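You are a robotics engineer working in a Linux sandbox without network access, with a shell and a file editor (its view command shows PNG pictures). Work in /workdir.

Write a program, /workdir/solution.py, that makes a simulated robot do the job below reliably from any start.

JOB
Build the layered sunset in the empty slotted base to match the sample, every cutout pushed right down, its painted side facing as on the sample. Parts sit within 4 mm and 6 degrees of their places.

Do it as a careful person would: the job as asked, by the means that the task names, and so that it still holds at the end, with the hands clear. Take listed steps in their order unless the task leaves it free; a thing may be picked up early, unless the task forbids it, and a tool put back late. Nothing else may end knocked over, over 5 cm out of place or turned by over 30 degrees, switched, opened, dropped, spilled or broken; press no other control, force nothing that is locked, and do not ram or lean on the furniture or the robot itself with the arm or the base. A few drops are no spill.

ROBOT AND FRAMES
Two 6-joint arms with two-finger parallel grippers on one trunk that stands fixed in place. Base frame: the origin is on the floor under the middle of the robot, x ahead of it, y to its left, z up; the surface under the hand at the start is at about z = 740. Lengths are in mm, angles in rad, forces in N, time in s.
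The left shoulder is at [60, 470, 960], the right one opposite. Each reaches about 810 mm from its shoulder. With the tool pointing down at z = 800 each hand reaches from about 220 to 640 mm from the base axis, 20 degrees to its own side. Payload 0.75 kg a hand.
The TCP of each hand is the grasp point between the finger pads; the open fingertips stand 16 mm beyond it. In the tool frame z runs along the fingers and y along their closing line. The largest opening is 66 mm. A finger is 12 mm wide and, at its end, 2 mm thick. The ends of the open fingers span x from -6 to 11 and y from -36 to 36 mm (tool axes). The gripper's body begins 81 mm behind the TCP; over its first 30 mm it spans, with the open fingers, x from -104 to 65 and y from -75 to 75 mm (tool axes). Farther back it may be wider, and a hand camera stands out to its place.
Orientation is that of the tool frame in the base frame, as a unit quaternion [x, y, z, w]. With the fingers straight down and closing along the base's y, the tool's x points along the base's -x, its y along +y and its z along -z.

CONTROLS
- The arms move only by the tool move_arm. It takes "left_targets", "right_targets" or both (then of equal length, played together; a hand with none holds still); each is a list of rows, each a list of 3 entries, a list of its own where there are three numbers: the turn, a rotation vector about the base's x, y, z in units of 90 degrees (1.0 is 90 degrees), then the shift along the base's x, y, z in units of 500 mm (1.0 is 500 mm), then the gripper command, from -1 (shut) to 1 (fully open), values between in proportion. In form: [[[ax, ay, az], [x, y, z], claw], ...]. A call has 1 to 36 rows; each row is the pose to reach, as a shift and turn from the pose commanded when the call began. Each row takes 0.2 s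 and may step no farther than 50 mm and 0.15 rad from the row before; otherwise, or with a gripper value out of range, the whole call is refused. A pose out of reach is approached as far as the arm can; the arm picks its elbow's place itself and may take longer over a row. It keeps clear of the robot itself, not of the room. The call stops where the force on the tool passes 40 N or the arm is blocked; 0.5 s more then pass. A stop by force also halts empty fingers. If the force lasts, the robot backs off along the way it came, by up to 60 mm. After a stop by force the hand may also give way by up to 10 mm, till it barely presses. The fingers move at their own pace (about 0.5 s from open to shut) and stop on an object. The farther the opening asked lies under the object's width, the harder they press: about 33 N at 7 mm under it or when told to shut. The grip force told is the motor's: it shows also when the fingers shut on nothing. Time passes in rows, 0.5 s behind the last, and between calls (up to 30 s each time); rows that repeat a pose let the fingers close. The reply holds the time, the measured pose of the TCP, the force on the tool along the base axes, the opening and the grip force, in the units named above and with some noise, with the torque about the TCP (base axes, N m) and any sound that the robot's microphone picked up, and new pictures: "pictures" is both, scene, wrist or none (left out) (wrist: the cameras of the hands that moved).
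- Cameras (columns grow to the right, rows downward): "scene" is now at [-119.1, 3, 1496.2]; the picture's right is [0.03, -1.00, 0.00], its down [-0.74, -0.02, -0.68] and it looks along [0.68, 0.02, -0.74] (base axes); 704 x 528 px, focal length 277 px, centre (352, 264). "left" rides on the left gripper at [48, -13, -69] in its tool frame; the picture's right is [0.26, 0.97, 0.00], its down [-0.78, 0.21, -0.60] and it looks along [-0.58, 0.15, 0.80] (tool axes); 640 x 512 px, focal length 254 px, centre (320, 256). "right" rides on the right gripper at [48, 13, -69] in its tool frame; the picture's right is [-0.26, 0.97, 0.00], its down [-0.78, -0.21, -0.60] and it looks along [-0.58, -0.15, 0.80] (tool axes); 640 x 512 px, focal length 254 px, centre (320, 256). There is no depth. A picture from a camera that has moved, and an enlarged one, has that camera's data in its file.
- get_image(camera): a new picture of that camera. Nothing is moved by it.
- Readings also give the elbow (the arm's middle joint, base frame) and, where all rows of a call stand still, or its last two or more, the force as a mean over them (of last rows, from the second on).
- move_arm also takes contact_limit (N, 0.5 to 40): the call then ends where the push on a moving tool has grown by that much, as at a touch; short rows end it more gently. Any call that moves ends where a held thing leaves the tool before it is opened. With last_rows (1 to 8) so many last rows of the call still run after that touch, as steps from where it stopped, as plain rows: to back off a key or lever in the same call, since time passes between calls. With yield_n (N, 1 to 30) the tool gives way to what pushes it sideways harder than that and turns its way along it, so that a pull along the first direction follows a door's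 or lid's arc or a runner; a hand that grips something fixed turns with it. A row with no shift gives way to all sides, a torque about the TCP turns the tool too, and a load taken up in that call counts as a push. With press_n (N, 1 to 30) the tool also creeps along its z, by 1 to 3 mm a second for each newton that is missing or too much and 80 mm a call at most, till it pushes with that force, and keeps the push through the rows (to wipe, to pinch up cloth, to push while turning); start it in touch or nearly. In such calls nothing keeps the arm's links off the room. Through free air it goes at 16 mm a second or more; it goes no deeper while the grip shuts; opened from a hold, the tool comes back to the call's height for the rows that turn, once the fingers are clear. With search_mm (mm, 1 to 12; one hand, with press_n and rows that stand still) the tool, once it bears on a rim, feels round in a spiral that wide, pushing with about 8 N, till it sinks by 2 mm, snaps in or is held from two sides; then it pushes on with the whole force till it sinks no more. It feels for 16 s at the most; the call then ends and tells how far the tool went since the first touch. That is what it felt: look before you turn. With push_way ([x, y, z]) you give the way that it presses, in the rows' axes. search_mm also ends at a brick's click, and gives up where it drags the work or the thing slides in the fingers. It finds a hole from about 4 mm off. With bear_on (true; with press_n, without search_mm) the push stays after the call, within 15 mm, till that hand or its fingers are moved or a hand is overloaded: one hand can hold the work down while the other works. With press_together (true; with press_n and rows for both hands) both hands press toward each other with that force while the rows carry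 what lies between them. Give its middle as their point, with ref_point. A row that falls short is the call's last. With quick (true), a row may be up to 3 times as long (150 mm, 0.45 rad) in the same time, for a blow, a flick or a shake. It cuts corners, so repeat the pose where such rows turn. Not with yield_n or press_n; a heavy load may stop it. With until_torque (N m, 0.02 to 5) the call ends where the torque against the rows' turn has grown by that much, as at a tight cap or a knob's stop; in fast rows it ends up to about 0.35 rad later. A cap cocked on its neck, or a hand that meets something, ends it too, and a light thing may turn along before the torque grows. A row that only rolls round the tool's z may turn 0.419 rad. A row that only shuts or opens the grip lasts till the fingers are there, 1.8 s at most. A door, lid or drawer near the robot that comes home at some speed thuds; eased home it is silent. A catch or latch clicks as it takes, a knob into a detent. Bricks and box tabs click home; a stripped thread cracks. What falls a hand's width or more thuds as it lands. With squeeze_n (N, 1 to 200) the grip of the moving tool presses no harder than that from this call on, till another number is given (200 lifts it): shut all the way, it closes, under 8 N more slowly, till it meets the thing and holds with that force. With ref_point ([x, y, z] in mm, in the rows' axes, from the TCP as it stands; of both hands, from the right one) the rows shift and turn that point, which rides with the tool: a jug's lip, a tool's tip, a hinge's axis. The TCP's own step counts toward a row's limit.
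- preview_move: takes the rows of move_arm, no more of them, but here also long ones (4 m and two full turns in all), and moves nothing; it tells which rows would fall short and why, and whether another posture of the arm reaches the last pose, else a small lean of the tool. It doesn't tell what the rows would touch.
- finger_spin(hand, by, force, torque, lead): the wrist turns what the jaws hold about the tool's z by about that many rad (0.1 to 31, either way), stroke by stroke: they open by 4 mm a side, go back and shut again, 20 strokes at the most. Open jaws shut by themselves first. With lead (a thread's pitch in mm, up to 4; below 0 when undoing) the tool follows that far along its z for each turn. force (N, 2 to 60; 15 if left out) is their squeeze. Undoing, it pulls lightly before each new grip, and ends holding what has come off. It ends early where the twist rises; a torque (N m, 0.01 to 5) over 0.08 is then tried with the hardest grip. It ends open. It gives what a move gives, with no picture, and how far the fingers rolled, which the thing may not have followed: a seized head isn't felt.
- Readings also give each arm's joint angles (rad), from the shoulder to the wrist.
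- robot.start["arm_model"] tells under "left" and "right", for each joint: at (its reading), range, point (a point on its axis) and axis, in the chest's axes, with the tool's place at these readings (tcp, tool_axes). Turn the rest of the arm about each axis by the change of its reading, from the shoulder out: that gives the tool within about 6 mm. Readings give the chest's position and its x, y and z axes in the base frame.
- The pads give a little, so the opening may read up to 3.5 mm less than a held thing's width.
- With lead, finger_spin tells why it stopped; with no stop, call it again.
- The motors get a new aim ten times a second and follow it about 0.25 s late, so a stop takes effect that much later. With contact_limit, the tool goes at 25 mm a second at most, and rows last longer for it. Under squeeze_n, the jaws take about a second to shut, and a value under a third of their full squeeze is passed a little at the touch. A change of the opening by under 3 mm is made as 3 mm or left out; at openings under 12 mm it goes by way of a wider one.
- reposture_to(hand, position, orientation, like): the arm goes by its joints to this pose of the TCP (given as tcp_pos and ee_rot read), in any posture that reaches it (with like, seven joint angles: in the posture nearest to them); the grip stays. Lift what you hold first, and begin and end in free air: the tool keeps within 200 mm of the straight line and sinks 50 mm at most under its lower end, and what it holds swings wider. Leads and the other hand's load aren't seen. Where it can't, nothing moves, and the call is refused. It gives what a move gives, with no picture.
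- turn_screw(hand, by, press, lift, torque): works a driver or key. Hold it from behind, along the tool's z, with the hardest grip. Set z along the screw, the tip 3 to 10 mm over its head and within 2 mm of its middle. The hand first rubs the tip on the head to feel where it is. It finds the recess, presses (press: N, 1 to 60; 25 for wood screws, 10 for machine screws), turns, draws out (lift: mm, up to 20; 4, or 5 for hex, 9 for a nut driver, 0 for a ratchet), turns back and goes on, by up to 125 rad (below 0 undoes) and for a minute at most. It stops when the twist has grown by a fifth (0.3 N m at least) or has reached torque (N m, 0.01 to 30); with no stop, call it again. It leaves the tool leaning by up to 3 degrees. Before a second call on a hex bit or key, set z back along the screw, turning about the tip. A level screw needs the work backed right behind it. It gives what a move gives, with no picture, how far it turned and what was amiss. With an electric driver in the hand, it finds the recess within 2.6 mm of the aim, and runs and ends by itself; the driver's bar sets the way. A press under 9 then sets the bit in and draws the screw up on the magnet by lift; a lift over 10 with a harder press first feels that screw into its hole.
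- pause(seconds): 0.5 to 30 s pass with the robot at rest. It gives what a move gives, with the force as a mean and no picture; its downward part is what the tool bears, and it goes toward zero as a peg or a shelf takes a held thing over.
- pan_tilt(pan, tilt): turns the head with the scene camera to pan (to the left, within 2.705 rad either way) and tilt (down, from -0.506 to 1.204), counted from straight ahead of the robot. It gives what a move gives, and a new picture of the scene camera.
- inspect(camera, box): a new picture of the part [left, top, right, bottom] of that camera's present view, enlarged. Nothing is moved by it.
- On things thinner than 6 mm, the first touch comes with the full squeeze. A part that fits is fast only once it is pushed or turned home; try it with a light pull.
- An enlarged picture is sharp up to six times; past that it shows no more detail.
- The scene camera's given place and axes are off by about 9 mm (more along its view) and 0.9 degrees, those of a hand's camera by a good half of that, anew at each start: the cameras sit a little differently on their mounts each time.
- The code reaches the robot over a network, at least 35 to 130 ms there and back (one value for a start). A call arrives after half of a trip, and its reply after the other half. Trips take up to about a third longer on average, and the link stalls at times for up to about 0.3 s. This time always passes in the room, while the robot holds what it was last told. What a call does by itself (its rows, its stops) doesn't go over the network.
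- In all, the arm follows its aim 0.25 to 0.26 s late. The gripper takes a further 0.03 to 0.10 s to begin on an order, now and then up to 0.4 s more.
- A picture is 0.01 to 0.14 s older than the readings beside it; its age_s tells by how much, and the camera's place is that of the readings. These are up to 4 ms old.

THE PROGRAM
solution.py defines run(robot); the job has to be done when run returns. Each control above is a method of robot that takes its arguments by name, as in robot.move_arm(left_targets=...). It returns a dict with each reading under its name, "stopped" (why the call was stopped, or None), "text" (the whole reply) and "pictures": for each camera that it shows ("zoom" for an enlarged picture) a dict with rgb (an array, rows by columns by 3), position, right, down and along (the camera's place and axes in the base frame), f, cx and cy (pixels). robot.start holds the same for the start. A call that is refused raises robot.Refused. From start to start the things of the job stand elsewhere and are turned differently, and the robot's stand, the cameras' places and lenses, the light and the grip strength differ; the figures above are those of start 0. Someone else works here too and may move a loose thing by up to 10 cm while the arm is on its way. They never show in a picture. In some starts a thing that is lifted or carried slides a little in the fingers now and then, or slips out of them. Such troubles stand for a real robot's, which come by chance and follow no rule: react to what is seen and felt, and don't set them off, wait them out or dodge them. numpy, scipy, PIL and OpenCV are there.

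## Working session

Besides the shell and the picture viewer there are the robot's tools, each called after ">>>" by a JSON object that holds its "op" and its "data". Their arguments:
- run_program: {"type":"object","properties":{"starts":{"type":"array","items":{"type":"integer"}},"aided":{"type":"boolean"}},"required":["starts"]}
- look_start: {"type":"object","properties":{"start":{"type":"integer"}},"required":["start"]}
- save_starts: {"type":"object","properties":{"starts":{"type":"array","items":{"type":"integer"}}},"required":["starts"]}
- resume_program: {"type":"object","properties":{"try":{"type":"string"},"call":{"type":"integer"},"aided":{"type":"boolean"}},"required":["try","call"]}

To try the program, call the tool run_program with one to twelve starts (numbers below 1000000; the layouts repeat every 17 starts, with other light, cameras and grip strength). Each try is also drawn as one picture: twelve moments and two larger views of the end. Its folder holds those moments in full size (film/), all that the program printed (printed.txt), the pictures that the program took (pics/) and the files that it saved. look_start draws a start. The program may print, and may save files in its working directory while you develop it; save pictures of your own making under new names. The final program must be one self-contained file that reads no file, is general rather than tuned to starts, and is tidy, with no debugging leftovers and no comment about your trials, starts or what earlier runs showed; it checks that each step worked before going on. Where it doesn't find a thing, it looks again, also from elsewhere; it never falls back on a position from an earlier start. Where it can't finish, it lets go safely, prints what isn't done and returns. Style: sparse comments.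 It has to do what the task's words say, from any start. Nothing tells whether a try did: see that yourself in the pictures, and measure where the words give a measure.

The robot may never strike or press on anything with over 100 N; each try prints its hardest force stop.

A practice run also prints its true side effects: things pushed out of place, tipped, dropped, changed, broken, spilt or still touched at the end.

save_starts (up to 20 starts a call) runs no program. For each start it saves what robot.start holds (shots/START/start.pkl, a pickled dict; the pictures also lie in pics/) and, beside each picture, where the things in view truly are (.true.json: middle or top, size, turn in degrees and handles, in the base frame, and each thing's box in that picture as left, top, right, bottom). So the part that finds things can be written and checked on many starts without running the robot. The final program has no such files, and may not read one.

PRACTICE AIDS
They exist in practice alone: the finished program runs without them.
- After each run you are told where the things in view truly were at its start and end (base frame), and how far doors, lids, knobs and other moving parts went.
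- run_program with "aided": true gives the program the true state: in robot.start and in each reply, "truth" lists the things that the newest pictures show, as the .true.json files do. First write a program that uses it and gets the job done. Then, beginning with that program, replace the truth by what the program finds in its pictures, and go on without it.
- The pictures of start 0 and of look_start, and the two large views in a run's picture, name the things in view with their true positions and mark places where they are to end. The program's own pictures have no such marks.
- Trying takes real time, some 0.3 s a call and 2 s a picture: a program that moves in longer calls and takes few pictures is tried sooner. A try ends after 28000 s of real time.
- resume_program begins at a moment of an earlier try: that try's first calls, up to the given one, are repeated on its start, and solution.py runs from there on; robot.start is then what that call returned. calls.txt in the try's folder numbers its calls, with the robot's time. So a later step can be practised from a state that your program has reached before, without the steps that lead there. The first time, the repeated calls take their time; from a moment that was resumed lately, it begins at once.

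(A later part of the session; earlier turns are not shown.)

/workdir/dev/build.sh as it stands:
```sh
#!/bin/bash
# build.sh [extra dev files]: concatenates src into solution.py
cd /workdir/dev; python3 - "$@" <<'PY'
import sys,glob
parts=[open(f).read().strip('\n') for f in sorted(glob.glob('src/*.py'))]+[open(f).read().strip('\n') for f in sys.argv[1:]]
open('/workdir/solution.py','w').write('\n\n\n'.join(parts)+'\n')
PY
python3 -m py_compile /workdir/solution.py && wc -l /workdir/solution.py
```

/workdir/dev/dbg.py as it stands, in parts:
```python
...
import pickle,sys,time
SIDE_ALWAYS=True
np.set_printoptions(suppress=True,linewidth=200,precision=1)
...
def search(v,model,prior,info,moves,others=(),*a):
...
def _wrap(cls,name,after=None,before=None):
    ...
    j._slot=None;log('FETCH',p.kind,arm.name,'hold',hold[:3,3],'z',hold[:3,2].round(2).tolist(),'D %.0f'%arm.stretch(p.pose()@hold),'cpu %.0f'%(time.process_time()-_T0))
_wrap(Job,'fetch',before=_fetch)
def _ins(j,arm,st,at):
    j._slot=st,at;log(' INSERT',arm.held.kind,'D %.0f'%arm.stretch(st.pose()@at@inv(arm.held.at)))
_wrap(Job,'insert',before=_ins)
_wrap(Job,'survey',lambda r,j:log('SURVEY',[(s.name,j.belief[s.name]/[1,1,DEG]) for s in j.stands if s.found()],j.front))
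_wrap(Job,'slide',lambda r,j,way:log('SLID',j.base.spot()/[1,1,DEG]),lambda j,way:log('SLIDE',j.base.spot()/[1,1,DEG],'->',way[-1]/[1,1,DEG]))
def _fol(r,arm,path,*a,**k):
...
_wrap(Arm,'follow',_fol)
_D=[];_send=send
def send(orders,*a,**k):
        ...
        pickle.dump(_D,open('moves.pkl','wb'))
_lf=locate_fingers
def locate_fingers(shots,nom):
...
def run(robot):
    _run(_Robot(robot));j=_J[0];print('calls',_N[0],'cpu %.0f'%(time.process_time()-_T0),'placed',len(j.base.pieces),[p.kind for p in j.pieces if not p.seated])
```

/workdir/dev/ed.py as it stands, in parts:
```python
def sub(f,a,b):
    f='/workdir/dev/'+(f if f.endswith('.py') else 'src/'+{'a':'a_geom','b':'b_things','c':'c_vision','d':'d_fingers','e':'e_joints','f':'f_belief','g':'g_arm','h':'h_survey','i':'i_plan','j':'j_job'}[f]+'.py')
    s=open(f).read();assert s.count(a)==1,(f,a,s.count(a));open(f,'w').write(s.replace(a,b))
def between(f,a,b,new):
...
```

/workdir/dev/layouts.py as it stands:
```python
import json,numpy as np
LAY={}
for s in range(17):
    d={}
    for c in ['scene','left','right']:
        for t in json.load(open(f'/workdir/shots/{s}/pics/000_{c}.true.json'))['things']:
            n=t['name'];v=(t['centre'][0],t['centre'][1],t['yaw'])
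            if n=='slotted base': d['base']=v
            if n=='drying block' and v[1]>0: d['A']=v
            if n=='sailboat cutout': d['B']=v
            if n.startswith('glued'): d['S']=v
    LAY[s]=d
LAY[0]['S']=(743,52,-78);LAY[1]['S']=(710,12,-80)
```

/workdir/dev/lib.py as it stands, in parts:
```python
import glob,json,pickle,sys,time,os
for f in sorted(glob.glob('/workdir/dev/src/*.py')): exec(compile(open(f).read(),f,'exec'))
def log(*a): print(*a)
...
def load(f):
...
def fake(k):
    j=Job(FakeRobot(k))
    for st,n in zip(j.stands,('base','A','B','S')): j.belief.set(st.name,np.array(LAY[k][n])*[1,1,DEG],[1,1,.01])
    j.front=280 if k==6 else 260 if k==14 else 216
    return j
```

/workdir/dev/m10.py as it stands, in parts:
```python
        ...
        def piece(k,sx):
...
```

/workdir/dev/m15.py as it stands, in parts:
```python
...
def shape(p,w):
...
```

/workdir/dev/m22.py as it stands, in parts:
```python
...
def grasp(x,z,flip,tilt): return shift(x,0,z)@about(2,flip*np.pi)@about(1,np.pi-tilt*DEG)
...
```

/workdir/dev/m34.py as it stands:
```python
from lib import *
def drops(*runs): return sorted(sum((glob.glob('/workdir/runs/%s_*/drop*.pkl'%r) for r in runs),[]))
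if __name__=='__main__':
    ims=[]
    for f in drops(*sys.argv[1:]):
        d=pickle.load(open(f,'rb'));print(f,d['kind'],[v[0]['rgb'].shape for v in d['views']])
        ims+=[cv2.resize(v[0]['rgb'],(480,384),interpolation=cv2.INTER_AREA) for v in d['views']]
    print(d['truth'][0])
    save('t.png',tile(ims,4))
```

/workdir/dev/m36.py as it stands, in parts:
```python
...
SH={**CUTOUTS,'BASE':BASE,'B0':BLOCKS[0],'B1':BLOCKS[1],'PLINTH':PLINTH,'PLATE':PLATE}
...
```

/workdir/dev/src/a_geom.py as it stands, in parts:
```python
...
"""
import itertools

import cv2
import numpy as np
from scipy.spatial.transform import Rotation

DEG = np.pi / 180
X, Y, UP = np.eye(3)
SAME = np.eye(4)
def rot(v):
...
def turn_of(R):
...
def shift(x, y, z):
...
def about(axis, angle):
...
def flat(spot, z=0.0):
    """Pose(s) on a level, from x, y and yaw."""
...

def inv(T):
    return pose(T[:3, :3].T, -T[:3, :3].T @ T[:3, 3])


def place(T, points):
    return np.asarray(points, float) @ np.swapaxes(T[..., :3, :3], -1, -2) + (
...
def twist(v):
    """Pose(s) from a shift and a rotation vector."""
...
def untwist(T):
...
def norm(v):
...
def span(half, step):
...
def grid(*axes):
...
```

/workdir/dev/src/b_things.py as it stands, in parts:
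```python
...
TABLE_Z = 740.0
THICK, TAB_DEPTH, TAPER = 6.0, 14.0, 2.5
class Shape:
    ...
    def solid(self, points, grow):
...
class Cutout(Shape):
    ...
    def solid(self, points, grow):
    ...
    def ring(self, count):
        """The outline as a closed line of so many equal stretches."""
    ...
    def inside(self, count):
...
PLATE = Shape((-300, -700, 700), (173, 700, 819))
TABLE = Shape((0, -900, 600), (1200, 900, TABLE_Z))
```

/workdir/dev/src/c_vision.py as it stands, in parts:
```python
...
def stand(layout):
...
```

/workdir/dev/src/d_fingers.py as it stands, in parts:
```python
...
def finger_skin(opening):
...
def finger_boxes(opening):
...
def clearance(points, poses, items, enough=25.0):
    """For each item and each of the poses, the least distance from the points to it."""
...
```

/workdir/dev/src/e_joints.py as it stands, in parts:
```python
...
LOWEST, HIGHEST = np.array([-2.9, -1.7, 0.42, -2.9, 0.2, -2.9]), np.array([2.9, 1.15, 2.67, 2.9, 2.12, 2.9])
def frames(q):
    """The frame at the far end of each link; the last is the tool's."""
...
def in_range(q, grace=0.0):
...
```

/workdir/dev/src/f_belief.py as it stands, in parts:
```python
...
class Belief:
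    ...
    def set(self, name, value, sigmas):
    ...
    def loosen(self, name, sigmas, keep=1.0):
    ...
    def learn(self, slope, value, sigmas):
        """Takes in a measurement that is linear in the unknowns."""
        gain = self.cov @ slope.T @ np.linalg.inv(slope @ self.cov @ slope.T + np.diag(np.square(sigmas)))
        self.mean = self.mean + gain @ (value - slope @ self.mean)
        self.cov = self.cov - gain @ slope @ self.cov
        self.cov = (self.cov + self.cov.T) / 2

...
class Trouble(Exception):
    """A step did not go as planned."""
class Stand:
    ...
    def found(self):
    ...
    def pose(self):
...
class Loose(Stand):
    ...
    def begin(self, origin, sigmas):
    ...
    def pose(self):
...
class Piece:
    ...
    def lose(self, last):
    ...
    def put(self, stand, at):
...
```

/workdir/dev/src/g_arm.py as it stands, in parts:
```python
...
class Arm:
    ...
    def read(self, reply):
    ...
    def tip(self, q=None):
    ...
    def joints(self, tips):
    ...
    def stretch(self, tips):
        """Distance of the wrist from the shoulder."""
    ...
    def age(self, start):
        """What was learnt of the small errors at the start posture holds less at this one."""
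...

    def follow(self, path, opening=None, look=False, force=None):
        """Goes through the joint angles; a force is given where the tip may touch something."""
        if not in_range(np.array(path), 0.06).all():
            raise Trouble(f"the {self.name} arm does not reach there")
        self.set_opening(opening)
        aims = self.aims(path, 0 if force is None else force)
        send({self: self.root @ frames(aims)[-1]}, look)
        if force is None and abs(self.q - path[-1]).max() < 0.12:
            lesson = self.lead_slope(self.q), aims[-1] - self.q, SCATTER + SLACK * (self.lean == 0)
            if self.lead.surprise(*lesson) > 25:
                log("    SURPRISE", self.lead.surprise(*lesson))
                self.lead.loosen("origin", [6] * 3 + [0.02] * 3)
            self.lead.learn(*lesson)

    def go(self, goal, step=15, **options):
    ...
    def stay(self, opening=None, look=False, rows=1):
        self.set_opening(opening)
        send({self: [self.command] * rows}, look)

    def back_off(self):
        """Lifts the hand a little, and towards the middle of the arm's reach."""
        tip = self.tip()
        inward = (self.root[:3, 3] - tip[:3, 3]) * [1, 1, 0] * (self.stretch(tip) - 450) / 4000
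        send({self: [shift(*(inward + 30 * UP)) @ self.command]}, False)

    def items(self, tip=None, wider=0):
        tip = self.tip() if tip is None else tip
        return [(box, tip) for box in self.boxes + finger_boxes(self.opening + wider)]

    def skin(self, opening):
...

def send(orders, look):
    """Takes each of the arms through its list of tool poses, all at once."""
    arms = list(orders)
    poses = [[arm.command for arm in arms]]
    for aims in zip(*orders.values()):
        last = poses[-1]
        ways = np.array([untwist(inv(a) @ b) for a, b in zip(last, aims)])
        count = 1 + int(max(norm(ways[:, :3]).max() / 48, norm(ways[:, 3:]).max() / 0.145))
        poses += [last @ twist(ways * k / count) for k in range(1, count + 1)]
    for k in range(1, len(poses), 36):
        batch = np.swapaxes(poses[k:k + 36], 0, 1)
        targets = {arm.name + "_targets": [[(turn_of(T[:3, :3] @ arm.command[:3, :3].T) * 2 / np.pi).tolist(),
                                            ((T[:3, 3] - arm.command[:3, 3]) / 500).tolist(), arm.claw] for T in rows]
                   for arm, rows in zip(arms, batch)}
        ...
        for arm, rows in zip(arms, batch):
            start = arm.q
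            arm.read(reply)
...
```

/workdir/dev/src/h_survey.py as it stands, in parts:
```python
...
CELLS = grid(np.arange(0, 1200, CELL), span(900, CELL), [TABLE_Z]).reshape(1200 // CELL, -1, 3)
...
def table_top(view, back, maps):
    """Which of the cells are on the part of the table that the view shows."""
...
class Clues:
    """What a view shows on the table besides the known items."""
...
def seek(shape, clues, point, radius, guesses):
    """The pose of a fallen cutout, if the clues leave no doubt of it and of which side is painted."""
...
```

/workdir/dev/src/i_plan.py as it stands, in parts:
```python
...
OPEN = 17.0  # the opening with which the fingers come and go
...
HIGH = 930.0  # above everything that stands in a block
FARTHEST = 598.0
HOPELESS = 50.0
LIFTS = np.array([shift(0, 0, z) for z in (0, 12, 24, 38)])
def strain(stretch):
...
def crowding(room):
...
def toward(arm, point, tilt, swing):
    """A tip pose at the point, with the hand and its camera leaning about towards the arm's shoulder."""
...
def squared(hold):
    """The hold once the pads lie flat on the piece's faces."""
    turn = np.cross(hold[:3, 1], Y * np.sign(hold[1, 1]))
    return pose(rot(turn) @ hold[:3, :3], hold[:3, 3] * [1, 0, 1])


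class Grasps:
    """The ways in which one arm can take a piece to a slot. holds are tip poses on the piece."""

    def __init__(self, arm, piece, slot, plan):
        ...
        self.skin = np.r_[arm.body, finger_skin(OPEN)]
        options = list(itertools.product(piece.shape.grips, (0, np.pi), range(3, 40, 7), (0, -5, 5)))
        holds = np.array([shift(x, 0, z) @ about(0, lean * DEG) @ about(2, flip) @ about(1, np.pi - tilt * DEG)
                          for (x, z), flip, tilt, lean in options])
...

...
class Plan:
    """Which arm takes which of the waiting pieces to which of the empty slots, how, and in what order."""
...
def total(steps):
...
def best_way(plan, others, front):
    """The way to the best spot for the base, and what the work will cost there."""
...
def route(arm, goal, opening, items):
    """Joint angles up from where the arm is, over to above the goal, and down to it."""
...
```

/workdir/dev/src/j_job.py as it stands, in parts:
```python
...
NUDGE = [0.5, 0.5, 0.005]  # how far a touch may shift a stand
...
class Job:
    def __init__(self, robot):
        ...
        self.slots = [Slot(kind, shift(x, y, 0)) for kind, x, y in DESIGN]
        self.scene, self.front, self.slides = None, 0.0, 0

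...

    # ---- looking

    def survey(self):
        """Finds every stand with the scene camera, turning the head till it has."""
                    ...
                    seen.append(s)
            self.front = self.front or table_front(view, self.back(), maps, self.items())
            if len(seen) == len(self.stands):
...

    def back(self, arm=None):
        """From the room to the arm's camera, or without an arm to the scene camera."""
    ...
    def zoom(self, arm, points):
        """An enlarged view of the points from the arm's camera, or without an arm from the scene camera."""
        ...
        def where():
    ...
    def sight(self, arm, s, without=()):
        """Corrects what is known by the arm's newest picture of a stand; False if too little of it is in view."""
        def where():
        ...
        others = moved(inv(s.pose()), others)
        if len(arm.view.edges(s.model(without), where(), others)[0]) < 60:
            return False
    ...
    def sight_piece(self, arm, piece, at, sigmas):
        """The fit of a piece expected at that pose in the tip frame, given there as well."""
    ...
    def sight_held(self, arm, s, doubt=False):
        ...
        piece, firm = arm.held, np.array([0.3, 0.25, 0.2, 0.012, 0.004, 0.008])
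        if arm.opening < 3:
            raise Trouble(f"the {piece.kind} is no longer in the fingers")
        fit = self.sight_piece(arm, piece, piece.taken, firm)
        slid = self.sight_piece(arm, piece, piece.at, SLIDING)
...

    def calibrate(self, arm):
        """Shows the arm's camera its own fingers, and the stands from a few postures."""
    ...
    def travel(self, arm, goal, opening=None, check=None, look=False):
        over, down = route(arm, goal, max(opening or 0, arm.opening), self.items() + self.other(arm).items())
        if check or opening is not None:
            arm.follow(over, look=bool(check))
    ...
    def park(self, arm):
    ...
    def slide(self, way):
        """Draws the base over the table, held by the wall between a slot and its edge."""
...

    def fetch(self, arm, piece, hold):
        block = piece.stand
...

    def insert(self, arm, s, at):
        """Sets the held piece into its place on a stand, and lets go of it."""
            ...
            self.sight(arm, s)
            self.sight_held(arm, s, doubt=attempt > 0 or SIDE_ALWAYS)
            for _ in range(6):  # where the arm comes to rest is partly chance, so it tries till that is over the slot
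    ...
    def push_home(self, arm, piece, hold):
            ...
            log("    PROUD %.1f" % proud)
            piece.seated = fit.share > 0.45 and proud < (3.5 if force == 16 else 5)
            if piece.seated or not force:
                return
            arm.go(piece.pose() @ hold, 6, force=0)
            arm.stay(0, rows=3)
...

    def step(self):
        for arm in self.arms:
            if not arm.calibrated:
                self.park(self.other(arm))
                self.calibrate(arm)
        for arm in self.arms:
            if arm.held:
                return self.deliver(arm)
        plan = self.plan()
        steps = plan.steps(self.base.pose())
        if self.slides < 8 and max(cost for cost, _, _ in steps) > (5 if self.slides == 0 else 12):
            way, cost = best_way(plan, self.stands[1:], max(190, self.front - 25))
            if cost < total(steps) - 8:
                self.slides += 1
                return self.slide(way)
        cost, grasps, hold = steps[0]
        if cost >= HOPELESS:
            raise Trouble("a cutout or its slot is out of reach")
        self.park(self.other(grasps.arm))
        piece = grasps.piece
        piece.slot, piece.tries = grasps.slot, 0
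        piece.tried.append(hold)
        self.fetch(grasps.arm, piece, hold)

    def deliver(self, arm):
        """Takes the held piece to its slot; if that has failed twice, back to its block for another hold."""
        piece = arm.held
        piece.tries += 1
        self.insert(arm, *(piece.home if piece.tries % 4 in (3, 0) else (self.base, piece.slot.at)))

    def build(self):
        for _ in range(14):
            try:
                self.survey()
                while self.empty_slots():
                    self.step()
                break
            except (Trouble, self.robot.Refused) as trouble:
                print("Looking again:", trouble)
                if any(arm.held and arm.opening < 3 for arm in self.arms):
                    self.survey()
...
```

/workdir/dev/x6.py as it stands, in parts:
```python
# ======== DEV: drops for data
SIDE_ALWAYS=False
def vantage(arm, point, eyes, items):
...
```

```bash
cd /workdir/dev; tail -8 /workdir/runs/032_*100*/printed.txt | cut -c1-200; cat > /tmp/e2.py <<'EOF'
import sys; sys.path.insert(0,'/workdir/dev')
from ed import *
sub('a','''def inv(T):
    return pose(T[:3, :3].T, -T[:3, :3].T @ T[:3, 3])


''','')
sub('a','''import numpy as np
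''','''import numpy as np
from numpy.linalg import inv
''')
import re,glob
for f in glob.glob('/workdir/dev/src/*.py'):
    s=open(f).read();open(f,'w').write(s.replace('np.linalg.inv(','inv('))
between('g','\n\ndef send(orders, look):',None,'')
sub('g','send({self: self.root @ frames(aims)[-1]}, look)','self.send(self.root @ frames(aims)[-1], look)')
sub('g','send({self: [self.command] * rows}, look)','self.send([self.command] * rows, look)')
sub('g','send({self: [shift(*(inward + 30 * UP)) @ self.command]}, False)','self.send([shift(*(inward + 30 * UP)) @ self.command], False)')
sub('g','''    def follow(self, path,''','''    def send(self, aims, look):
        """Commands the tool poses one after the other, in rows and calls of the allowed size."""
        poses = [self.command]
        for aim in aims:
            way = untwist(inv(poses[-1]) @ aim)
            count = 1 + int(max(norm(way[:3]) / 48, norm(way[3:]) / 0.145))
            poses += list(poses[-1] @ twist(np.linspace(0 * way, way, count + 1)[1:]))
        for k in range(1, len(poses), 36):
            start, batch = self.q, poses[k:k + 36]
            rows = [[(turn_of(T[:3, :3] @ self.command[:3, :3].T) * 2 / np.pi).tolist(),
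                     ((T - self.command)[:3, 3] / 500).tolist(), self.claw] for T in batch]
            self.read(self.robot.move_arm(**{self.name + "_targets": rows},
                                          pictures="wrist" if look and k + 36 >= len(poses) else "none"))
            self.age(start)
            self.command, stopped = batch[-1], self.reply["stopped"]
            if stopped:
                self.command, self.lean = self.tool, np.zeros(6)
                self.lead.set("origin", 0, [5] * 3 + [0.015] * 3)
            if self.held and self.opening < 2.5:
                piece, self.held = self.held, None
                piece.lose(self.tip() @ piece.at)
                raise Trouble(f"the {piece.kind} has slipped from the fingers")
            if stopped:
                raise Trouble(f"a move was stopped: {stopped}")

    def follow(self, path,''')
between('dbg.py','_D=[];_send=send','_lf=locate_fingers','')
sub('dbg.py',"[p.kind for p in j.pieces if not p.seated]","'fell',[p.kind for p in j.pieces if p.last is not None]")

sub('i','''class Grasps:''','''def upright_holds(shape):
    """Tip poses on a cutout from above, and what speaks against each."""
    options = list(itertools.product(shape.grips, (0, np.pi), range(3, 40, 7), (0, -5, 5)))
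    return (np.array([shift(x, 0, z) @ about(0, lean * DEG) @ about(2, flip) @ about(1, np.pi - tilt * DEG)
                      for (x, z), flip, tilt, lean in options]),
            np.array([(x / 60) ** 2 + (tilt / 28) ** 2 + 3 * (lean != 0) for (x, z), _, tilt, lean in options]))


def unwise(arm, piece, holds):
    """The cost of holds that bring the hand against the piece, or that are like those tried on it before."""
    costs = HOPELESS * (clearance(arm.body, holds, [(piece.shape, SAME)])[0] < 5)
    for tried in piece.tried:
        costs += 12 * np.exp(-((place(holds, [-150 * UP, 0 * UP]) - place(tried, [-150 * UP, 0 * UP])) ** 2 @ [1, 1, 1]
                               @ [60.0 ** -2, 30.0 ** -2]))
    return costs


class Grasps:''')
between('i','        options = list(itertools.product(piece.shape.grips, (0, np.pi), range(3, 40, 7), (0, -5, 5)))\n        holds','        good = ','''        holds, costs = upright_holds(piece.shape)
        costs += strain(arm.stretch(piece.pose() @ LIFTS[-1] @ holds)) + unwise(arm, piece, holds)
''')
sub('i','''    turn = np.cross(hold[:3, 1], Y * np.sign(hold[1, 1]))
    return pose(rot(turn) @ hold[:3, :3], hold[:3, 3] * [1, 0, 1])''','''    turn = np.cross(hold[:3, 1], Y * np.sign(hold[1, 1]))
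    return pose(rot(turn / np.sinc(np.arccos(min(abs(hold[1, 1]), 1)) / np.pi)) @ hold[:3, :3], hold[:3, 3] * [1, 0, 1])''')
EOF
python3 /tmp/e2.py
cat > src/i_relay.py <<'EOF'
# ---------------------------------------------------------------- getting a fallen cutout upright into a hand

SWAP = 8.0  # the cost of passing it from hand to hand
AWAY = np.array([shift(0, 0, -z) for z in (0, 25, 50)])


def opening_for(width):
    return min(width + 18, 66)


def all_holds(shape):
    """Tip poses on a cutout from every side, the width between the fingers at each, and what speaks against each."""
    middle, pad = shape.inside(300).mean(0), grid((-4, 0, 4), [0], (-2, -7, -12))
    rim = shape.ring(int(np.clip(len(shape.edges) / 40, 20, 40)))[1:]
    holds = [(hold, THICK, cost) for hold, cost in zip(*upright_holds(shape))]
    for point, turn in itertools.product(rim, np.arange(0, 360, 24) * DEG):
        T = shift(*point) @ about(1, turn) @ shift(0, 0, 14)
        if shape.solid(place(T, pad), 0).mean() > 0.75 and not shape.solid(place(T, [(0, 0, -22)]), 0)[0]:
            holds += [(T @ about(0, lean * DEG) @ about(2, flip), THICK, 3 + (norm(T[:3, 3] - middle) / 60) ** 2 + (lean / 12) ** 2)
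                      for flip in (0, np.pi) for lean in (0, -12, 12, -24, 24)]
    for (x, z, turn, width), face, flip, tilt, lean, depth in itertools.product(
            shape.pinches, (-1, 1), (0, np.pi), (0, -12, 12, -25, 25, -40, 40), (0, -10, 10), (3, 10)):
        T = shift(x, 0, z) @ about(1, -turn * DEG) @ about(0, face * np.pi / 2) @ about(2, np.pi / 2 + flip)
        holds.append((T @ about(1, tilt * DEG) @ about(0, lean * DEG) @ shift(0, 0, depth), width,
                      (norm(T[:3, 3] - middle) / 40) ** 2 + (width / 45) ** 4 + (tilt / 25) ** 2 + (lean / 5) ** 2 + 10 / depth))
    return map(np.array, zip(*holds))


def varied(holds, costs, count):
    """The indices of the cheapest few holds that are unlike one another."""
    marks, costs, chosen = place(holds, [(0, 0, 0), (8, 0, -30)]), costs.copy(), []
    while len(chosen) < count and costs.min() < HOPELESS:
        chosen.append(costs.argmin())
        costs[norm(marks - marks[chosen[-1]]).max(1) < 11] = HOPELESS
    return chosen


def setting_room(arm, at, holds, items):
    """The hand's clearance in setting a piece down at that pose with each of the holds; nil if it cannot."""
    tips, room = at @ LIFTS[:, None] @ holds, np.zeros(len(holds))
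    able = (holds[:, 2, 2] < -0.7) & (abs(holds[:, 1, 1]) > 0.8) & (arm.stretch(tips[-1]) < FARTHEST + 6)
    if able.any():
        room[able] = np.min([arm.room(arm.joints(T[able]), np.r_[arm.body, finger_skin(OPEN)], items).min(0) for T in tips], 0)
    return room


def meeting(giver, given, taker, taken, shape, items):
    """The cost and the pose of the piece with which one hand best holds it out to the other."""
    rng, n = np.random.default_rng(0), 12000
    tips = flat(rng.uniform((300, -150, -np.pi), (480, 150, np.pi), (n, 3)), rng.uniform(HIGH + 20, HIGH + 150, n))
    poses, costs = tips @ about(1, np.pi - rng.uniform(0, 1.6, n)) @ about(2, rng.uniform(0, 2 * np.pi, n)) @ inv(given), 0
    for arm, hold in ((giver, given), (taker, taken)):
        tips = poses @ hold
        costs += strain(arm.stretch(tips)) + 3 * (1 + tips[:, 2, 2]) + (tips[:, 2, 3] - HIGH) / 150
        costs += 6 * (((2 * arm.joints(tips) - LOWEST - HIGHEST) / (HIGHEST - LOWEST)) ** 6).sum(1)
    best = np.argsort(costs)[:30]
    poses, costs, items = poses[best], costs[best], items + [(TABLE, SAME)]
    rooms = [arm.room(arm.joints(poses @ hold @ back), np.r_[arm.body, finger_skin(40)], items).min(0)
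             for arm, hold in ((giver, given), (taker, taken)) for back in AWAY]
    costs += crowding(np.min(rooms + [clearance(shape.skin(8), poses, items).min(0)], 0) - 15)
    return costs.min(), poses[costs.argmin()]


class Relay:
    """How a piece gets from any hold to one of the goals (pose, extra cost), by way of the other hand if need be."""

    def __init__(self, arms, piece, goals, items):
        self.piece, self.items, self.other = piece, items, dict(zip(arms, arms[::-1]))
        self.holds, self.widths, costs = all_holds(piece.shape)
        self.costs = {arm: costs + unwise(arm, piece, self.holds) for arm in arms}
        self.square = (self.widths == THICK) & (abs(self.holds[:, 1, 1]) > 0.999)
        self.direct, self.onward = {}, {}
        carried = np.array([squared(hold) if width == THICK else hold for hold, width in zip(self.holds, self.widths)])
        for arm in arms:
            self.direct[arm] = np.min([crowding(setting_room(arm, at, carried, items)) + extra
                                       + strain(arm.stretch(at @ LIFTS[-1] @ carried)) for at, extra in goals], 0)
        for arm, other in self.other.items():
            last = np.where(self.square, self.costs[other] + self.direct[other], HOPELESS)
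            self.onward[arm] = self.costs[arm] + np.min([self.direct[arm]] + [
                SWAP + last[k] + self.beside(other, self.holds[k], THICK) for k in varied(self.holds, last, 5)], 0)

    def beside(self, arm, hold, width):
        """What each hold costs the other hand by being near the arm's."""
        skin, costs = np.r_[self.other[arm].body[::2], finger_skin(opening_for(THICK))], np.full(len(self.holds), HOPELESS)
        boxes = [(box, hold) for box in arm.boxes + finger_boxes(opening_for(width))]
        costs[self.square] = crowding(np.min([clearance(skin, self.holds[self.square] @ T, boxes).min(0) for T in AWAY], 0) - 2)
        return costs

    def passing(self, giver, hold, width):
        """The cost of the best way on through the other hand, that hand's hold, and the piece's pose as they meet."""
        taker, ways = self.other[giver], [(HOPELESS, None, None)]
        costs = self.onward[taker] + self.beside(giver, hold, width)
        for k in varied(self.holds, costs, 4):
            cost, at = meeting(giver, hold, taker, self.holds[k], self.piece.shape, self.items)
            ways.append((SWAP + 0.5 * (costs[k] + cost) if cost < HOPELESS else HOPELESS, self.holds[k], at))
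        return min(ways, key=lambda way: way[0])

    def picking(self):
        """The cost, arm, hold and width with which the piece is best taken up from where it lies."""
        tips, ways = self.piece.pose() @ self.holds, [(HOPELESS, None, None, None)]
        for arm in self.other:
            costs = self.costs[arm] + strain(arm.stretch(shift(0, 0, 30) @ tips)) + 4 * (1 + tips[:, 2, 2])
            costs += HOPELESS * ~in_range(arm.joints(tips))
            for width in np.unique(self.widths[costs < HOPELESS]):
                some, skin = (self.widths == width) & (costs < HOPELESS), arm.skin(opening_for(width))
                near = shift(0, 0, -2 if width == THICK else -7)
                costs[some] += crowding(np.min([arm.room(arm.joints(T), skin, self.items + [(TABLE, SAME)]).min(0) for T in (
                    tips[some] @ near, tips[some] @ AWAY[1], shift(0, 0, 30) @ tips[some])], 0))
            for k in varied(self.holds, costs + self.direct[arm], 1):
                ways.append((costs[k] + self.direct[arm][k], arm, self.holds[k], self.widths[k]))
            for k in varied(self.holds, costs, 4):
                if costs[k] + SWAP < min(way[0] for way in ways):
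                    onward = self.passing(arm, self.holds[k], self.widths[k])[0]
                    ways.append((max(0.5 * costs[k] + onward, onward), arm, self.holds[k], self.widths[k]))
        return min(ways, key=lambda way: way[0])


def vantage(arms, point, eyes, items):
    """An arm and a tip pose from which its camera looks at the point, otherwise than from the eyes."""
    options, best = grid(np.arange(-0.3, 0.9, 0.15), span(0.4, 0.2), span(1.5, 0.75)), (np.inf,)
    for arm in arms:
        tips = np.array([toward(arm, point, tilt, 0) @ about(0, lean) @ about(2, swing)
                         @ shift(30, 0, (point[2] - HIGH - 30) / np.cos(tilt) / np.cos(lean)) for tilt, lean, swing in options])
        costs = strain(arm.stretch(tips)) + crowding(arm.room(arm.joints(tips), arm.skin(66), items).min(0) - 15)
        costs += norm(options * [3, 2, 0.4]) ** 2 + sum(6 * np.exp(-(norm(tips[:, :3, 3] - eye[:3, 3]) / 80) ** 2) for eye in eyes)
        best = min(best, (costs.min(), arm, tips[costs.argmin()]), key=lambda option: option[0])
    return best[1:]
EOF
cat > m40.py <<'EOF'
from m36 import *
import re
for f in drops('034','035')[int(sys.argv[1])::int(sys.argv[2])]:
    if not os.path.exists(f[:-4]+'.npy'): continue
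    d=pickle.load(open(f,'rb'));items=[(SH[n],T) for n,T in d['items']];T=np.load(f[:-4]+'.npy');k=int(re.search(r'start(\d+)',f).group(1))
    j=fake(k);p=[q for q in j.pieces if q.kind==d['kind']][0];home=[M for n,M in d['items'] if n==('B0' if p.stand is j.blocks[0] else 'B1')][0]@p.at
    p.loose.begin(lambda:T,[3]*3+[.03]*3);p.put(p.loose,SAME);t=time.time()
    r=Relay(j.arms,p,[(d['slot'],0),(home,15)],items);t1=time.time()-t
    c,arm,hold,w=r.picking();s=''
    if arm:
        kk=[i for i,h in enumerate(r.holds) if h is hold or np.array_equal(h,hold)][0]
        s='%s w%.0f at %s down %.0f'%(arm.name,w,hold[:3,3].round(),np.arccos(-(T@hold)[2,2])/DEG)
        if r.direct[arm][kk]<HOPELESS: s+=' DIRECT %.0f'%r.direct[arm][kk]
        else:
            c2,h2,at=r.passing(arm,hold,w);o=r.other[arm];k2=[i for i,h in enumerate(r.holds) if np.array_equal(h,h2)][0]
            s+=' -> %.0f %s z%s direct %.0f meet %s down %.0f %.0f'%(c2,h2[:3,3].round(),h2[:3,2].round(1),r.direct[o][k2],at[:3,3].round(),np.arccos(-(at@hold)[2,2])/DEG,np.arccos(-(at@h2)[2,2])/DEG)
    print('%-14s %-10s n%d %.0f+%.0fs'%(f.split('start')[1][:-4],d['kind'],len(r.holds),t1,time.time()-t-t1),place(T,(p.shape.low+p.shape.high)/2).round(),'normal %.0f'%(np.arccos(abs(T[2,1]))/DEG),'cost %.0f'%c,s,flush=True)
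EOF
export OMP_NUM_THREADS=1; (python3 m40.py 0 2 > a.txt 2>&1 & python3 m40.py 1 2 > b.txt 2>&1; wait); cat a.txt b.txt
```

```text
    view = self.zoom(eye, np.r_[place(s.pose(), s.board.skin(300)), place(at, piece.shape.skin(20))])
  File "solution.py", line 1268, in zoom
    arm.read(reply)
    ~~~~~~~~^^^^^^^
  File "solution.py", line 751, in read
    self.tool = pose(Rotation.from_quat(reply[self.name + "_ee_rot"]).as_matrix(), reply[self.name + "_tcp_pos"])
                                        ~~~~~^^^^^^^^^^^^^^^^^^^^^^^
KeyError: 'right_ee_rot'
0/drop0        lighthouse n1658 1+1s [435. 438. 756.] normal 15 cost 11 left w22 at [  0. -10.  23.] down 15 -> 10 [ 0.  0. 52.] z[ 0.1  0.  -1. ] direct 0 meet [305.   6. 964.] down 35 55
1/drop0        short pine n1574 1+0s [386. 258. 773.] normal 90 cost 0 left w6 at [ 0.  0. 32.] down 3 DIRECT 0
2/drop1        cloud      n1774 1+0s [ 565. -372.  805.] normal 83 cost 3 right w6 at [ 0.  0. 81.] down 7 DIRECT 1
10/drop1       sky        n2714 1+1s [341. 160. 766.] normal 16 cost 17 left w28 at [-80.  -3. -11.] down 4 -> 11 [ 40.   0. 115.] z[-0.3  0.  -1. ] direct 0 meet [331.  66. 985.] down 27 52
11/drop0       short pine n1574 1+2s [465. 124. 744.] normal 1 cost 14 left w26 at [ 0.  3. 19.] down 12 -> 11 [ 0.  0. 32.] z[-0.1  0.  -1. ] direct 1 meet [309.  -3. 957.] down 35 44
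11/drop2       lighthouse n1658 1+2s [396. 504. 806.] normal 72 cost 16 left w6 at [ 1.  0. 11.] down 56 -> 11 [ 0.  0. 52.] z[ 0.1  0.  -1. ] direct 3 meet [373.  26. 952.] down 25 57
3/drop1        mountain   n3144 2+1s [348. -57. 806.] normal 83 cost 1 right w6 at [30.  0. 34.] down 12 DIRECT 0
4/drop0        mountain   n3144 3+1s [ 380. -116.  766.] normal 1 cost 15 right w24 at [ 50.  -3. -10.] down 1 -> 12 [-22.   0.  36.] z[-0.2  0.  -1. ] direct 4 meet [351.  85. 965.] down 55 35
4/drop2        sky        n2714 1+1s [325.  97. 792.] normal 38 cost 3 right w6 at [  0.   0. 125.] down 52 DIRECT 0
5/drop1        sun        n1924 1+1s [ 412. -157.  755.] normal 12 cost 15 right w24 at [ 0. -3.  4.] down 3 -> 11 [ 0.  0. 80.] z[-0.4  0.  -0.9] direct 2 meet [340.   5. 952.] down 45 56
6/drop0        hill       n1652 1+1s [595. -18. 767.] normal 90 cost 16 left w6 at [-38.   0.   9.] down 60 -> 12 [ 0.  0. 24.] z[ 0.1  0.  -1. ] direct 3 meet [337. -38. 945.] down 35 23
7/drop1        lighthouse n1658 1+0s [306. 486. 794.] normal 90 cost 2 left w6 at [ 0.  0. 52.] down 17 DIRECT 0
8/drop0        lighthouse n1658 1+2s [377. 310. 743.] normal 0 cost 15 left w22 at [ 0. -3. 23.] down 0 -> 12 [ 0.  0. 52.] z[ 0.6  0.  -0.8] direct 2 meet [314. -50. 944.] down 38 52
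8/drop2        sun        n1924 1+1s [ 453. -171.  743.] normal 0 cost 13 right w8 at [ 0.  3. 36.] down 0 -> 10 [ 0.  0. 80.] z[ 0.1  0.  -1. ] direct 0 meet [328. -16. 930.] down 45 49
0/drop1        sailboat   n1416 1+0s [ 503. -354.  794.] normal 68 cost 2 right w6 at [ 1.  0. 47.] down 24 DIRECT 0
2/drop0        short pine n1574 1+0s [374. 346. 779.] normal 90 cost 1 left w6 at [ 0.  0. 32.] down 10 DIRECT 0
10/drop0       cloud      n1774 1+1s [302.  28. 808.] normal 90 cost 1 left w6 at [ 0.  0. 81.] down 10 DIRECT 0
10/drop2       tall pine  n1762 1+2s [291. 207. 786.] normal 16 cost 11 left w27 at [ 0. 10.  0.] down 16 -> 10 [ 0.  0. 50.] z[-0.2  0.  -1. ] direct 0 meet [316. -10. 977.] down 35 55
11/drop1       sailboat   n1416 1+2s [415. -69. 743.] normal 0 cost 14 right w32 at [0. 3. 7.] down 0 -> 11 [ 0.  0. 36.] z[-0.2  0.  -1. ] direct 1 meet [339. -20. 980.] down 49 42
3/drop0        wave       n2452 2+1s [ 351. -332.  763.] normal 1 cost 14 right w20 at [ 38.   3. -10.] down 1 -> 11 [-17.   0.   8.] z[-0.1  0.  -1. ] direct 1 meet [299. -83. 977.] down 51 43
3/drop2        sailboat   n1416 1+1s [ 372. -107.  762.] normal 28 cost 13 right w32 at [-0. -3.  6.] down 17 -> 10 [ 1.  0. 47.] z[-0.3  0.  -1. ] direct 0 meet [338.   4. 948.] down 45 34
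4/drop1        sun        n1924 1+2s [244. -41. 774.] normal 8 cost 13 right w16 at [  0. -10.  -8.] down 8 -> 11 [ 0.  0. 80.] z[-0.4  0.  -0.9] direct 1 meet [345.  11. 963.] down 45 56
5/drop2        cloud      n1774 1+0s [282. -44. 814.] normal 71 cost 1 right w6 at [ 0.  0. 81.] down 20 DIRECT 0
6/drop1        sun        n1924 1+2s [368. -48. 768.] normal 5 cost 14 right w54 at [-0.  3. 76.] down 5 -> 11 [ 0.  0. 80.] z[ 0.6  0.  -0.8] direct 0 meet [240.  45. 934.] down 55 40
7/drop0        short pine n1574 1+3s [240. 263. 743.] normal 0 cost 14 left w26 at [ 0.  3. 20.] down 0 -> 12 [ 0.  0. 32.] z[-0.3  0.  -1. ] direct 2 meet [381.  48. 941.] down 48 42
7/drop2        mountain   n3144 3+1s [303.  42. 799.] normal 68 cost 1 left w6 at [30.  0. 34.] down 24 DIRECT 0
8/drop1        mountain   n3144 3+1s [451. -37. 743.] normal 0 cost 15 left w24 at [50. -3. -9.] down 12 -> 11 [-22.   0.  36.] z[ 0.3  0.  -1. ] direct 0 meet [396.  49. 976.] down 49 53
```

```bash
cd /workdir/dev; cat > /tmp/e3.py <<'EOF'
import sys; sys.path.insert(0,'/workdir/dev')
from ed import *
sub('src/i_relay.py','(300, -150, -np.pi), (480, 150, np.pi)','(350, -150, -np.pi), (500, 150, np.pi)')
between('j','        self.scene, self.front, self.slides = None, 0.0, 0','    # ---- looking','''        self.scene, self.table, self.slides = None, np.zeros(CELLS.shape[:2], np.uint8), 0

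    def items(self, without=()):
        stands = self.stands + [p.loose for p in self.pieces]
        return [(PLATE, SAME)] + [item for s in stands if s not in without for item in s.items(without)]

    def other(self, arm):
        return self.arms[arm is self.arms[0]]

    def plan(self):
        waiting = [p for p in self.pieces if p.stand in self.blocks]
        slots = [s for s in self.slots if all(p.slot is not s or p in waiting for p in self.pieces)]
        return Plan(self.arms, self.base, slots, waiting, self.items([self.base, *waiting]))

    def goals(self, piece):
        """The stands and places into which the piece may be set."""
        return [(self.base, piece.slot.at), piece.home]

    def relay(self, piece):
        goals = [(s.pose() @ at, extra) for (s, at), extra in zip(self.goals(piece), (0, 20))]
        return Relay(self.arms, piece, goals, self.items([piece]))

''')
between('j','            self.front = self.front or table_front','    def back(','''            self.table |= table_top(view, self.back(), maps)
            if len(seen) == len(self.stands):
                return
        if unseen := [s.name for s in self.stands if not s.found()]:
            raise Trouble("not to be seen: " + ", ".join(unseen))

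''')
sub('j',"others)[0]) < 60:","others)[0]) < (60 if s.board else 25):")
sub('j','''        if arm.opening < 3:
            raise Trouble(f"the {piece.kind} is no longer in the fingers")
''','')
sub('j','''    def calibrate(self, arm):''','''    def look_round(self, point, eyes):
        """Shows the point to a hand camera from yet another side than the eyes; returns that arm."""
        arm, tip = vantage(self.arms, point, eyes, self.items())
        eyes.append(tip)
        self.park(self.other(arm))
        self.travel(arm, tip, 66, look=True)
        for s in self.stands:
            with contextlib.suppress(Trouble):
                self.sight(arm, s)
        return arm

    def locate(self, piece):
        """Seeks a piece that was lost, farther and farther round where it was last known."""
        piece.searches += 1
        self.survey()
        guesses = [piece.last] + [s.pose() @ at for s, at in self.goals(piece)]
        point, clues, eyes = np.r_[place(piece.last, piece.shape.inside(50)).mean(0)[:2], TABLE_Z + 20], [], []
        if view := self.zoom(None, point + grid((-220, 220), (-220, 220), [0])):
            clues.append(Clues(view, self.back(), self.table, self.items()))
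        for radius, aside in ((200, 0), (200, 0), (200, 0), (300, -120 * X), (300, 120 * X), (450, 170 * Y), (450, -170 * Y)):
            arm = self.look_round(point + aside, eyes)
            clues.append(Clues(arm.view, self.back(arm), self.table, self.items()))
            if len(eyes) > 1 and (T := seek(piece.shape, clues, point, radius, guesses)) is not None:
                break
        else:
            raise Trouble(f"the {piece.kind} is not to be seen")
        points = piece.shape.ring(12)
        if norm(place(T, points) - place(guesses[1], points)).max() < 3.5:
            return piece.put(self.base, piece.slot.at)
        piece.loose.begin(lambda: T, [3] * 3 + [0.04] * 3)
        piece.put(piece.loose, SAME)

    def calibrate(self, arm):''')
sub('a','import itertools','import contextlib\nimport itertools')
sub('j','''        over, down = route(arm, goal, max(opening or 0, arm.opening), self.items() + self.other(arm).items())
''','''        items = self.items() + self.other(arm).items() + [(TABLE, SAME)]
        over, down = route(arm, goal, max(opening or 0, arm.opening), items)
''')
between('j','    def fetch(self, arm, piece, hold):','    def insert(','''    def grasp(self, arm, piece, hold, start, opening, width=THICK):
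        """Comes in from the start and shuts the fingers at the hold; returns how the piece then lies in them."""
        s, by_faces = piece.stand, width == THICK

        def miss(aim):
            return place(inv(piece.pose() @ aim), arm.tip()[:3, 3])

        self.travel(arm, piece.pose() @ start, opening, check=s, look=True)
        for _ in range(5):
            self.sight(arm, s)
            if (abs(miss(start)[:2]) < ((9, 2) if by_faces else (2, 3))).all():
                arm.go(piece.pose() @ hold, 6, look=True, force=0 if by_faces else 4 * arm.tip()[:3, 2])
                self.sight(arm, s)
                if abs(miss(hold)[2]) < (7 if by_faces else 4):
                    break
            arm.go(piece.pose() @ start, 10, look=True)
        else:
            raise Trouble(f"the fingers do not get round the {piece.kind}")
        for _ in range(3):
            if by_faces and (abs(miss(hold)[1]) > 1.2 or norm(miss(hold)) > 3):
                arm.go(piece.pose() @ hold, 10)
        taken = inv(piece.pose()) @ arm.tip()
        log("    GRASP", miss(hold), arm.reply[arm.name + "_force"])
        arm.stay(0, rows=4 - by_faces)
        if not max(3, width - 6) < (found := arm.opening) < width + (2 if by_faces else 5):
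            arm.stay(opening, rows=2)
            raise Trouble(f"the fingers shut on {found} mm, not on the {piece.kind}")
        return inv(squared(taken) if by_faces else taken @ shift(0, -miss(hold)[1], 0))

    def fetch(self, arm, piece, hold):
        block = piece.stand
        for height in np.linspace(1, 0.3, 6) * (piece.shape.high[2] - hold[2, 3] + 6):
            if in_range(arm.joints(piece.pose() @ shift(0, 0, height) @ hold)):
                break
        arm.take(piece, self.grasp(arm, piece, hold, shift(0, 0, height) @ hold, OPEN))
        arm.go(shift(0, 0, 22) @ arm.tip(), 4)
        self.belief.loosen(block.name, NUDGE)

    def pick_up(self, arm, piece, hold, width):
        try:
            arm.take(piece, self.grasp(arm, piece, hold, hold @ AWAY[1], opening_for(width), width))
        except Trouble:
            piece.lose(piece.pose())
            raise
        arm.go(shift(0, 0, 30) @ arm.tip(), 4, force=0)
        for s in self.stands[:3]:
            self.belief.loosen(s.name, NUDGE)

    def hand_over(self, giver):
        """Holds the piece out to the other hand, which takes it by its top."""
        piece, taker = giver.held, self.other(giver)

        def look():
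            giver.stay(look=True)
            fit = self.sight_piece(giver, piece, piece.at, np.array([3, 3, 3, 0.2, 0.1, 0.2]))
            piece.at = fit.T if fit.share > 0.5 else piece.at

        self.park(taker)
        look()
        _, hold, at = self.relay(piece).passing(giver, inv(piece.at), giver.opening + 1)
        if hold is None:
            raise Trouble(f"the {piece.kind} cannot be passed to the other hand")
        piece.tried.append(hold)
        self.travel(giver, at @ inv(piece.at))
        look()
        piece.loose.begin(giver.tip, [2] * 3 + [0.04] * 3)
        piece.put(piece.loose, piece.at)
        try:
            taken = self.grasp(taker, piece, hold, hold @ AWAY[1], 28)
        except Trouble:
            piece.put(None, piece.at)
            taker.draw_back(40)
            raise
        giver.held = None
        taker.take(piece, taken)
        giver.stay(giver.opening + 16, rows=3)
        giver.draw_back(45)
        self.park(giver)

''')
sub('j',"doubt=attempt > 0 or SIDE_ALWAYS)","doubt=attempt > 0 or piece.last is not None or SIDE_ALWAYS)")
between('j','            piece.seated = fit.share','            arm.go(piece.pose() @ hold, 6, force=0)','''            if fit.share > 0.45 and proud < (3.5 if force == 16 else 5):
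                return
            if not force:
                piece.lose(piece.pose())
                raise Trouble(f"the {piece.kind} does not sit in its slot")
''')
between('j','    def step(self):',None,'''    def step(self):
        """Does the next thing that is to be done; False if there is none."""
        for arm in self.arms:
            if not arm.calibrated:
                self.park(self.other(arm))
                self.calibrate(arm)
        for arm in self.arms:
            if arm.held:
                self.deliver(arm)
                return True
        return any(map(self.recover, self.pieces)) or self.advance()

    def deliver(self, arm):
        """Takes the held piece to its slot; failing that back to its block, or to the other hand."""
        piece = arm.held
        piece.tries += 1
        for s, at in self.goals(piece)[::-1 if piece.tries % 4 in (3, 0) else 1]:
            if setting_room(arm, s.pose() @ at, inv(piece.at)[None], self.items())[0] > 0.5:
                return self.insert(arm, s, at)
        self.hand_over(arm)

    def recover(self, piece):
        if piece.stand is None and piece.searches < 8:
            self.locate(piece)
            return True
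        if piece.stand is piece.loose:
            cost, arm, hold, width = self.relay(piece).picking()
            if arm:
                self.park(self.other(arm))
                piece.tried.append(hold)
                self.pick_up(arm, piece, hold, width)
                return True
        return False

    def advance(self):
        """Fetches the next piece from its block, unless the base is better drawn elsewhere first."""
        plan = self.plan()
        if not plan.slots:
            return False
        steps = plan.steps(self.base.pose())
        if self.slides < 8 and max(cost for cost, _, _ in steps) > (5 if self.slides == 0 else 12):
            front = CELLS[(self.table > 0) & (abs(CELLS[..., 1]) < 200), 0].min()
            way, cost = best_way(plan, self.stands[1:], max(190, front - 25))
            if cost < total(steps) - 8:
                self.slides += 1
                self.slide(way)
                return True
        for cost, grasps, hold in steps:
            if cost < HOPELESS:
                self.park(self.other(grasps.arm))
                grasps.piece.slot = grasps.slot
                grasps.piece.tried.append(hold)
                self.fetch(grasps.arm, grasps.piece, hold)
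                return True
        raise Trouble("a cutout or its slot is out of reach")

    def build(self):
        for _ in range(25):
            try:
                self.survey()
                while self.step():
                    pass
                break
            except (Trouble, self.robot.Refused) as trouble:
                print("Looking again:", trouble)
        for arm in self.arms:
            self.park(arm)


def run(robot):
    try:
        Job(robot).build()
    except Trouble as trouble:
        print("Not done:", trouble)
''')
sub('g','''    def items(self, tip=None, wider=0):
        tip = self.tip() if tip is None else tip
        return [(box, tip) for box in self.boxes + finger_boxes(self.opening + wider)]
''','''    def draw_back(self, far):
        self.go(self.tip() @ shift(0, 0, -far), 8, force=0)

    def take(self, piece, at):
        piece.put(None, at)
        self.held, piece.taken, piece.tries = piece, at, 0

    def items(self):
        tip = self.tip()
        return [(box, tip) for box in self.boxes + finger_boxes(self.opening)]
''')
sub('dbg.py',"j.front))","CELLS[(j.table>0)&(abs(CELLS[...,1])<200),0].min()))")
sub('dbg.py',"SIDE_ALWAYS=True","SIDE_ALWAYS=False")
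sub('dbg.py',"_wrap(Job,'fetch',before=_fetch)","""_wrap(Job,'fetch',before=_fetch)
def _pick(j,arm,p,hold,w):
    j._slot=None;log('PICK',p.kind,arm.name,'w',w,'hold',hold[:3,3],'z',hold[:3,2].round(2).tolist(),'at',(p.pose()@hold)[:3,3],'down %.0f'%(np.arccos(-(p.pose()@hold)[2,2])/DEG),'D %.0f'%arm.stretch(p.pose()@hold),'cpu %.0f'%(time.process_time()-_T0))
_wrap(Job,'pick_up',before=_pick)
_wrap(Job,'hand_over',lambda r,j,a:log('HANDED',[m.opening for m in j.arms]),lambda j,a:log('HAND_OVER from',a.name,a.opening))
_wrap(Job,'locate',lambda r,j,p:log('LOCATED #%d'%_N[0],p.kind,p.stand and (p.stand.name,p.pose()[:3,3],'normal %.0f'%(np.arccos(abs(p.pose()[2,1]))/DEG))),lambda j,p:log('LOCATE',p.kind,p.last[:3,3]))""")
sub('lib.py',"    j.front=280 if k==6 else 260 if k==14 else 216\n","    j.table[(280 if k==6 else 260 if k==14 else 216)//5:]=1\n")
EOF
python3 /tmp/e3.py
cat > x7.py <<'EOF'
# ======== DEV: lets go of some pieces on the way, to practise picking them up
_insert=Job.insert;_S={}
NDROP=3
def insert(j,arm,s,at):
    if not _S:
        _S['rng']=rng=np.random.default_rng(int(abs(j.robot.start['left_tcp_pos'][0]*10+j.robot.start['right_tcp_pos'][1]*100)));_S['n']=0;_S['k']=set(rng.choice(11,NDROP,replace=False).tolist())
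    rng=_S['rng'];piece=arm.held
    if piece.last is None and piece.tries==1:
        _S['n']+=1
        if _S['n']-1 in _S['k']:
            goal=s.pose()@at@shift(0,0,32)@inv(piece.at)
            over,down=route(arm,goal,arm.opening,j.items()+j.other(arm).items())
            path=over+down;k=int(rng.integers(5,len(path)-2))
            arm.follow(path[:k]);arm.follow(path[k:k+2],OPEN);log('DROP',piece.kind,k,len(path))
            arm.stay(0,rows=4)
            return
    return _insert(j,arm,s,at)
Job.insert=insert
EOF
./build.sh dbg.py x7.py; cat summ.py
```

```text
2173 /workdir/solution.py
import sys,re,glob
for d in sorted(sum((glob.glob('/workdir/runs/%s_*'%a) for a in sys.argv[1:]),[])):
    try: L=open(d+'/log.txt').read().split('\n')
    except: continue
    out=[];cur=None;mins={}
    for l in L:
        if l.startswith('FETCH'): arm=re.search(' (left|right) ',l).group(1)[0].upper()
        if l.startswith(' INSERT'): cur=[l.split()[1][:4]+arm,0,0];out.append(cur)
        elif 'HOVER' in l: cur[1]+=1
        elif ' TAB [' in l: cur[2]+=1
        elif l.startswith('TROUBLE'): out.append(['<'+l[8:60]+'>'])
        elif l.startswith('SLIDE'): out.append(['SLIDE'])
        elif 'SOUND' in l: out.append([l.strip()[:80]])
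        m=re.search(r'sight (\w+)[ 12]* (\d\.\d+)',l) or re.search(r'(FINGERS) (\d\.\d+)',l) or re.search(r'(scene) \D+\d? (\d\.\d+)',l)
        if m: mins[m.group(1)]=min(mins.get(m.group(1),9),float(m.group(2)))
    print(d.split('/')[-1],' '.join(c[0] if len(c)==1 else '%s%d/%d'%tuple(c) for c in out),mins)
```

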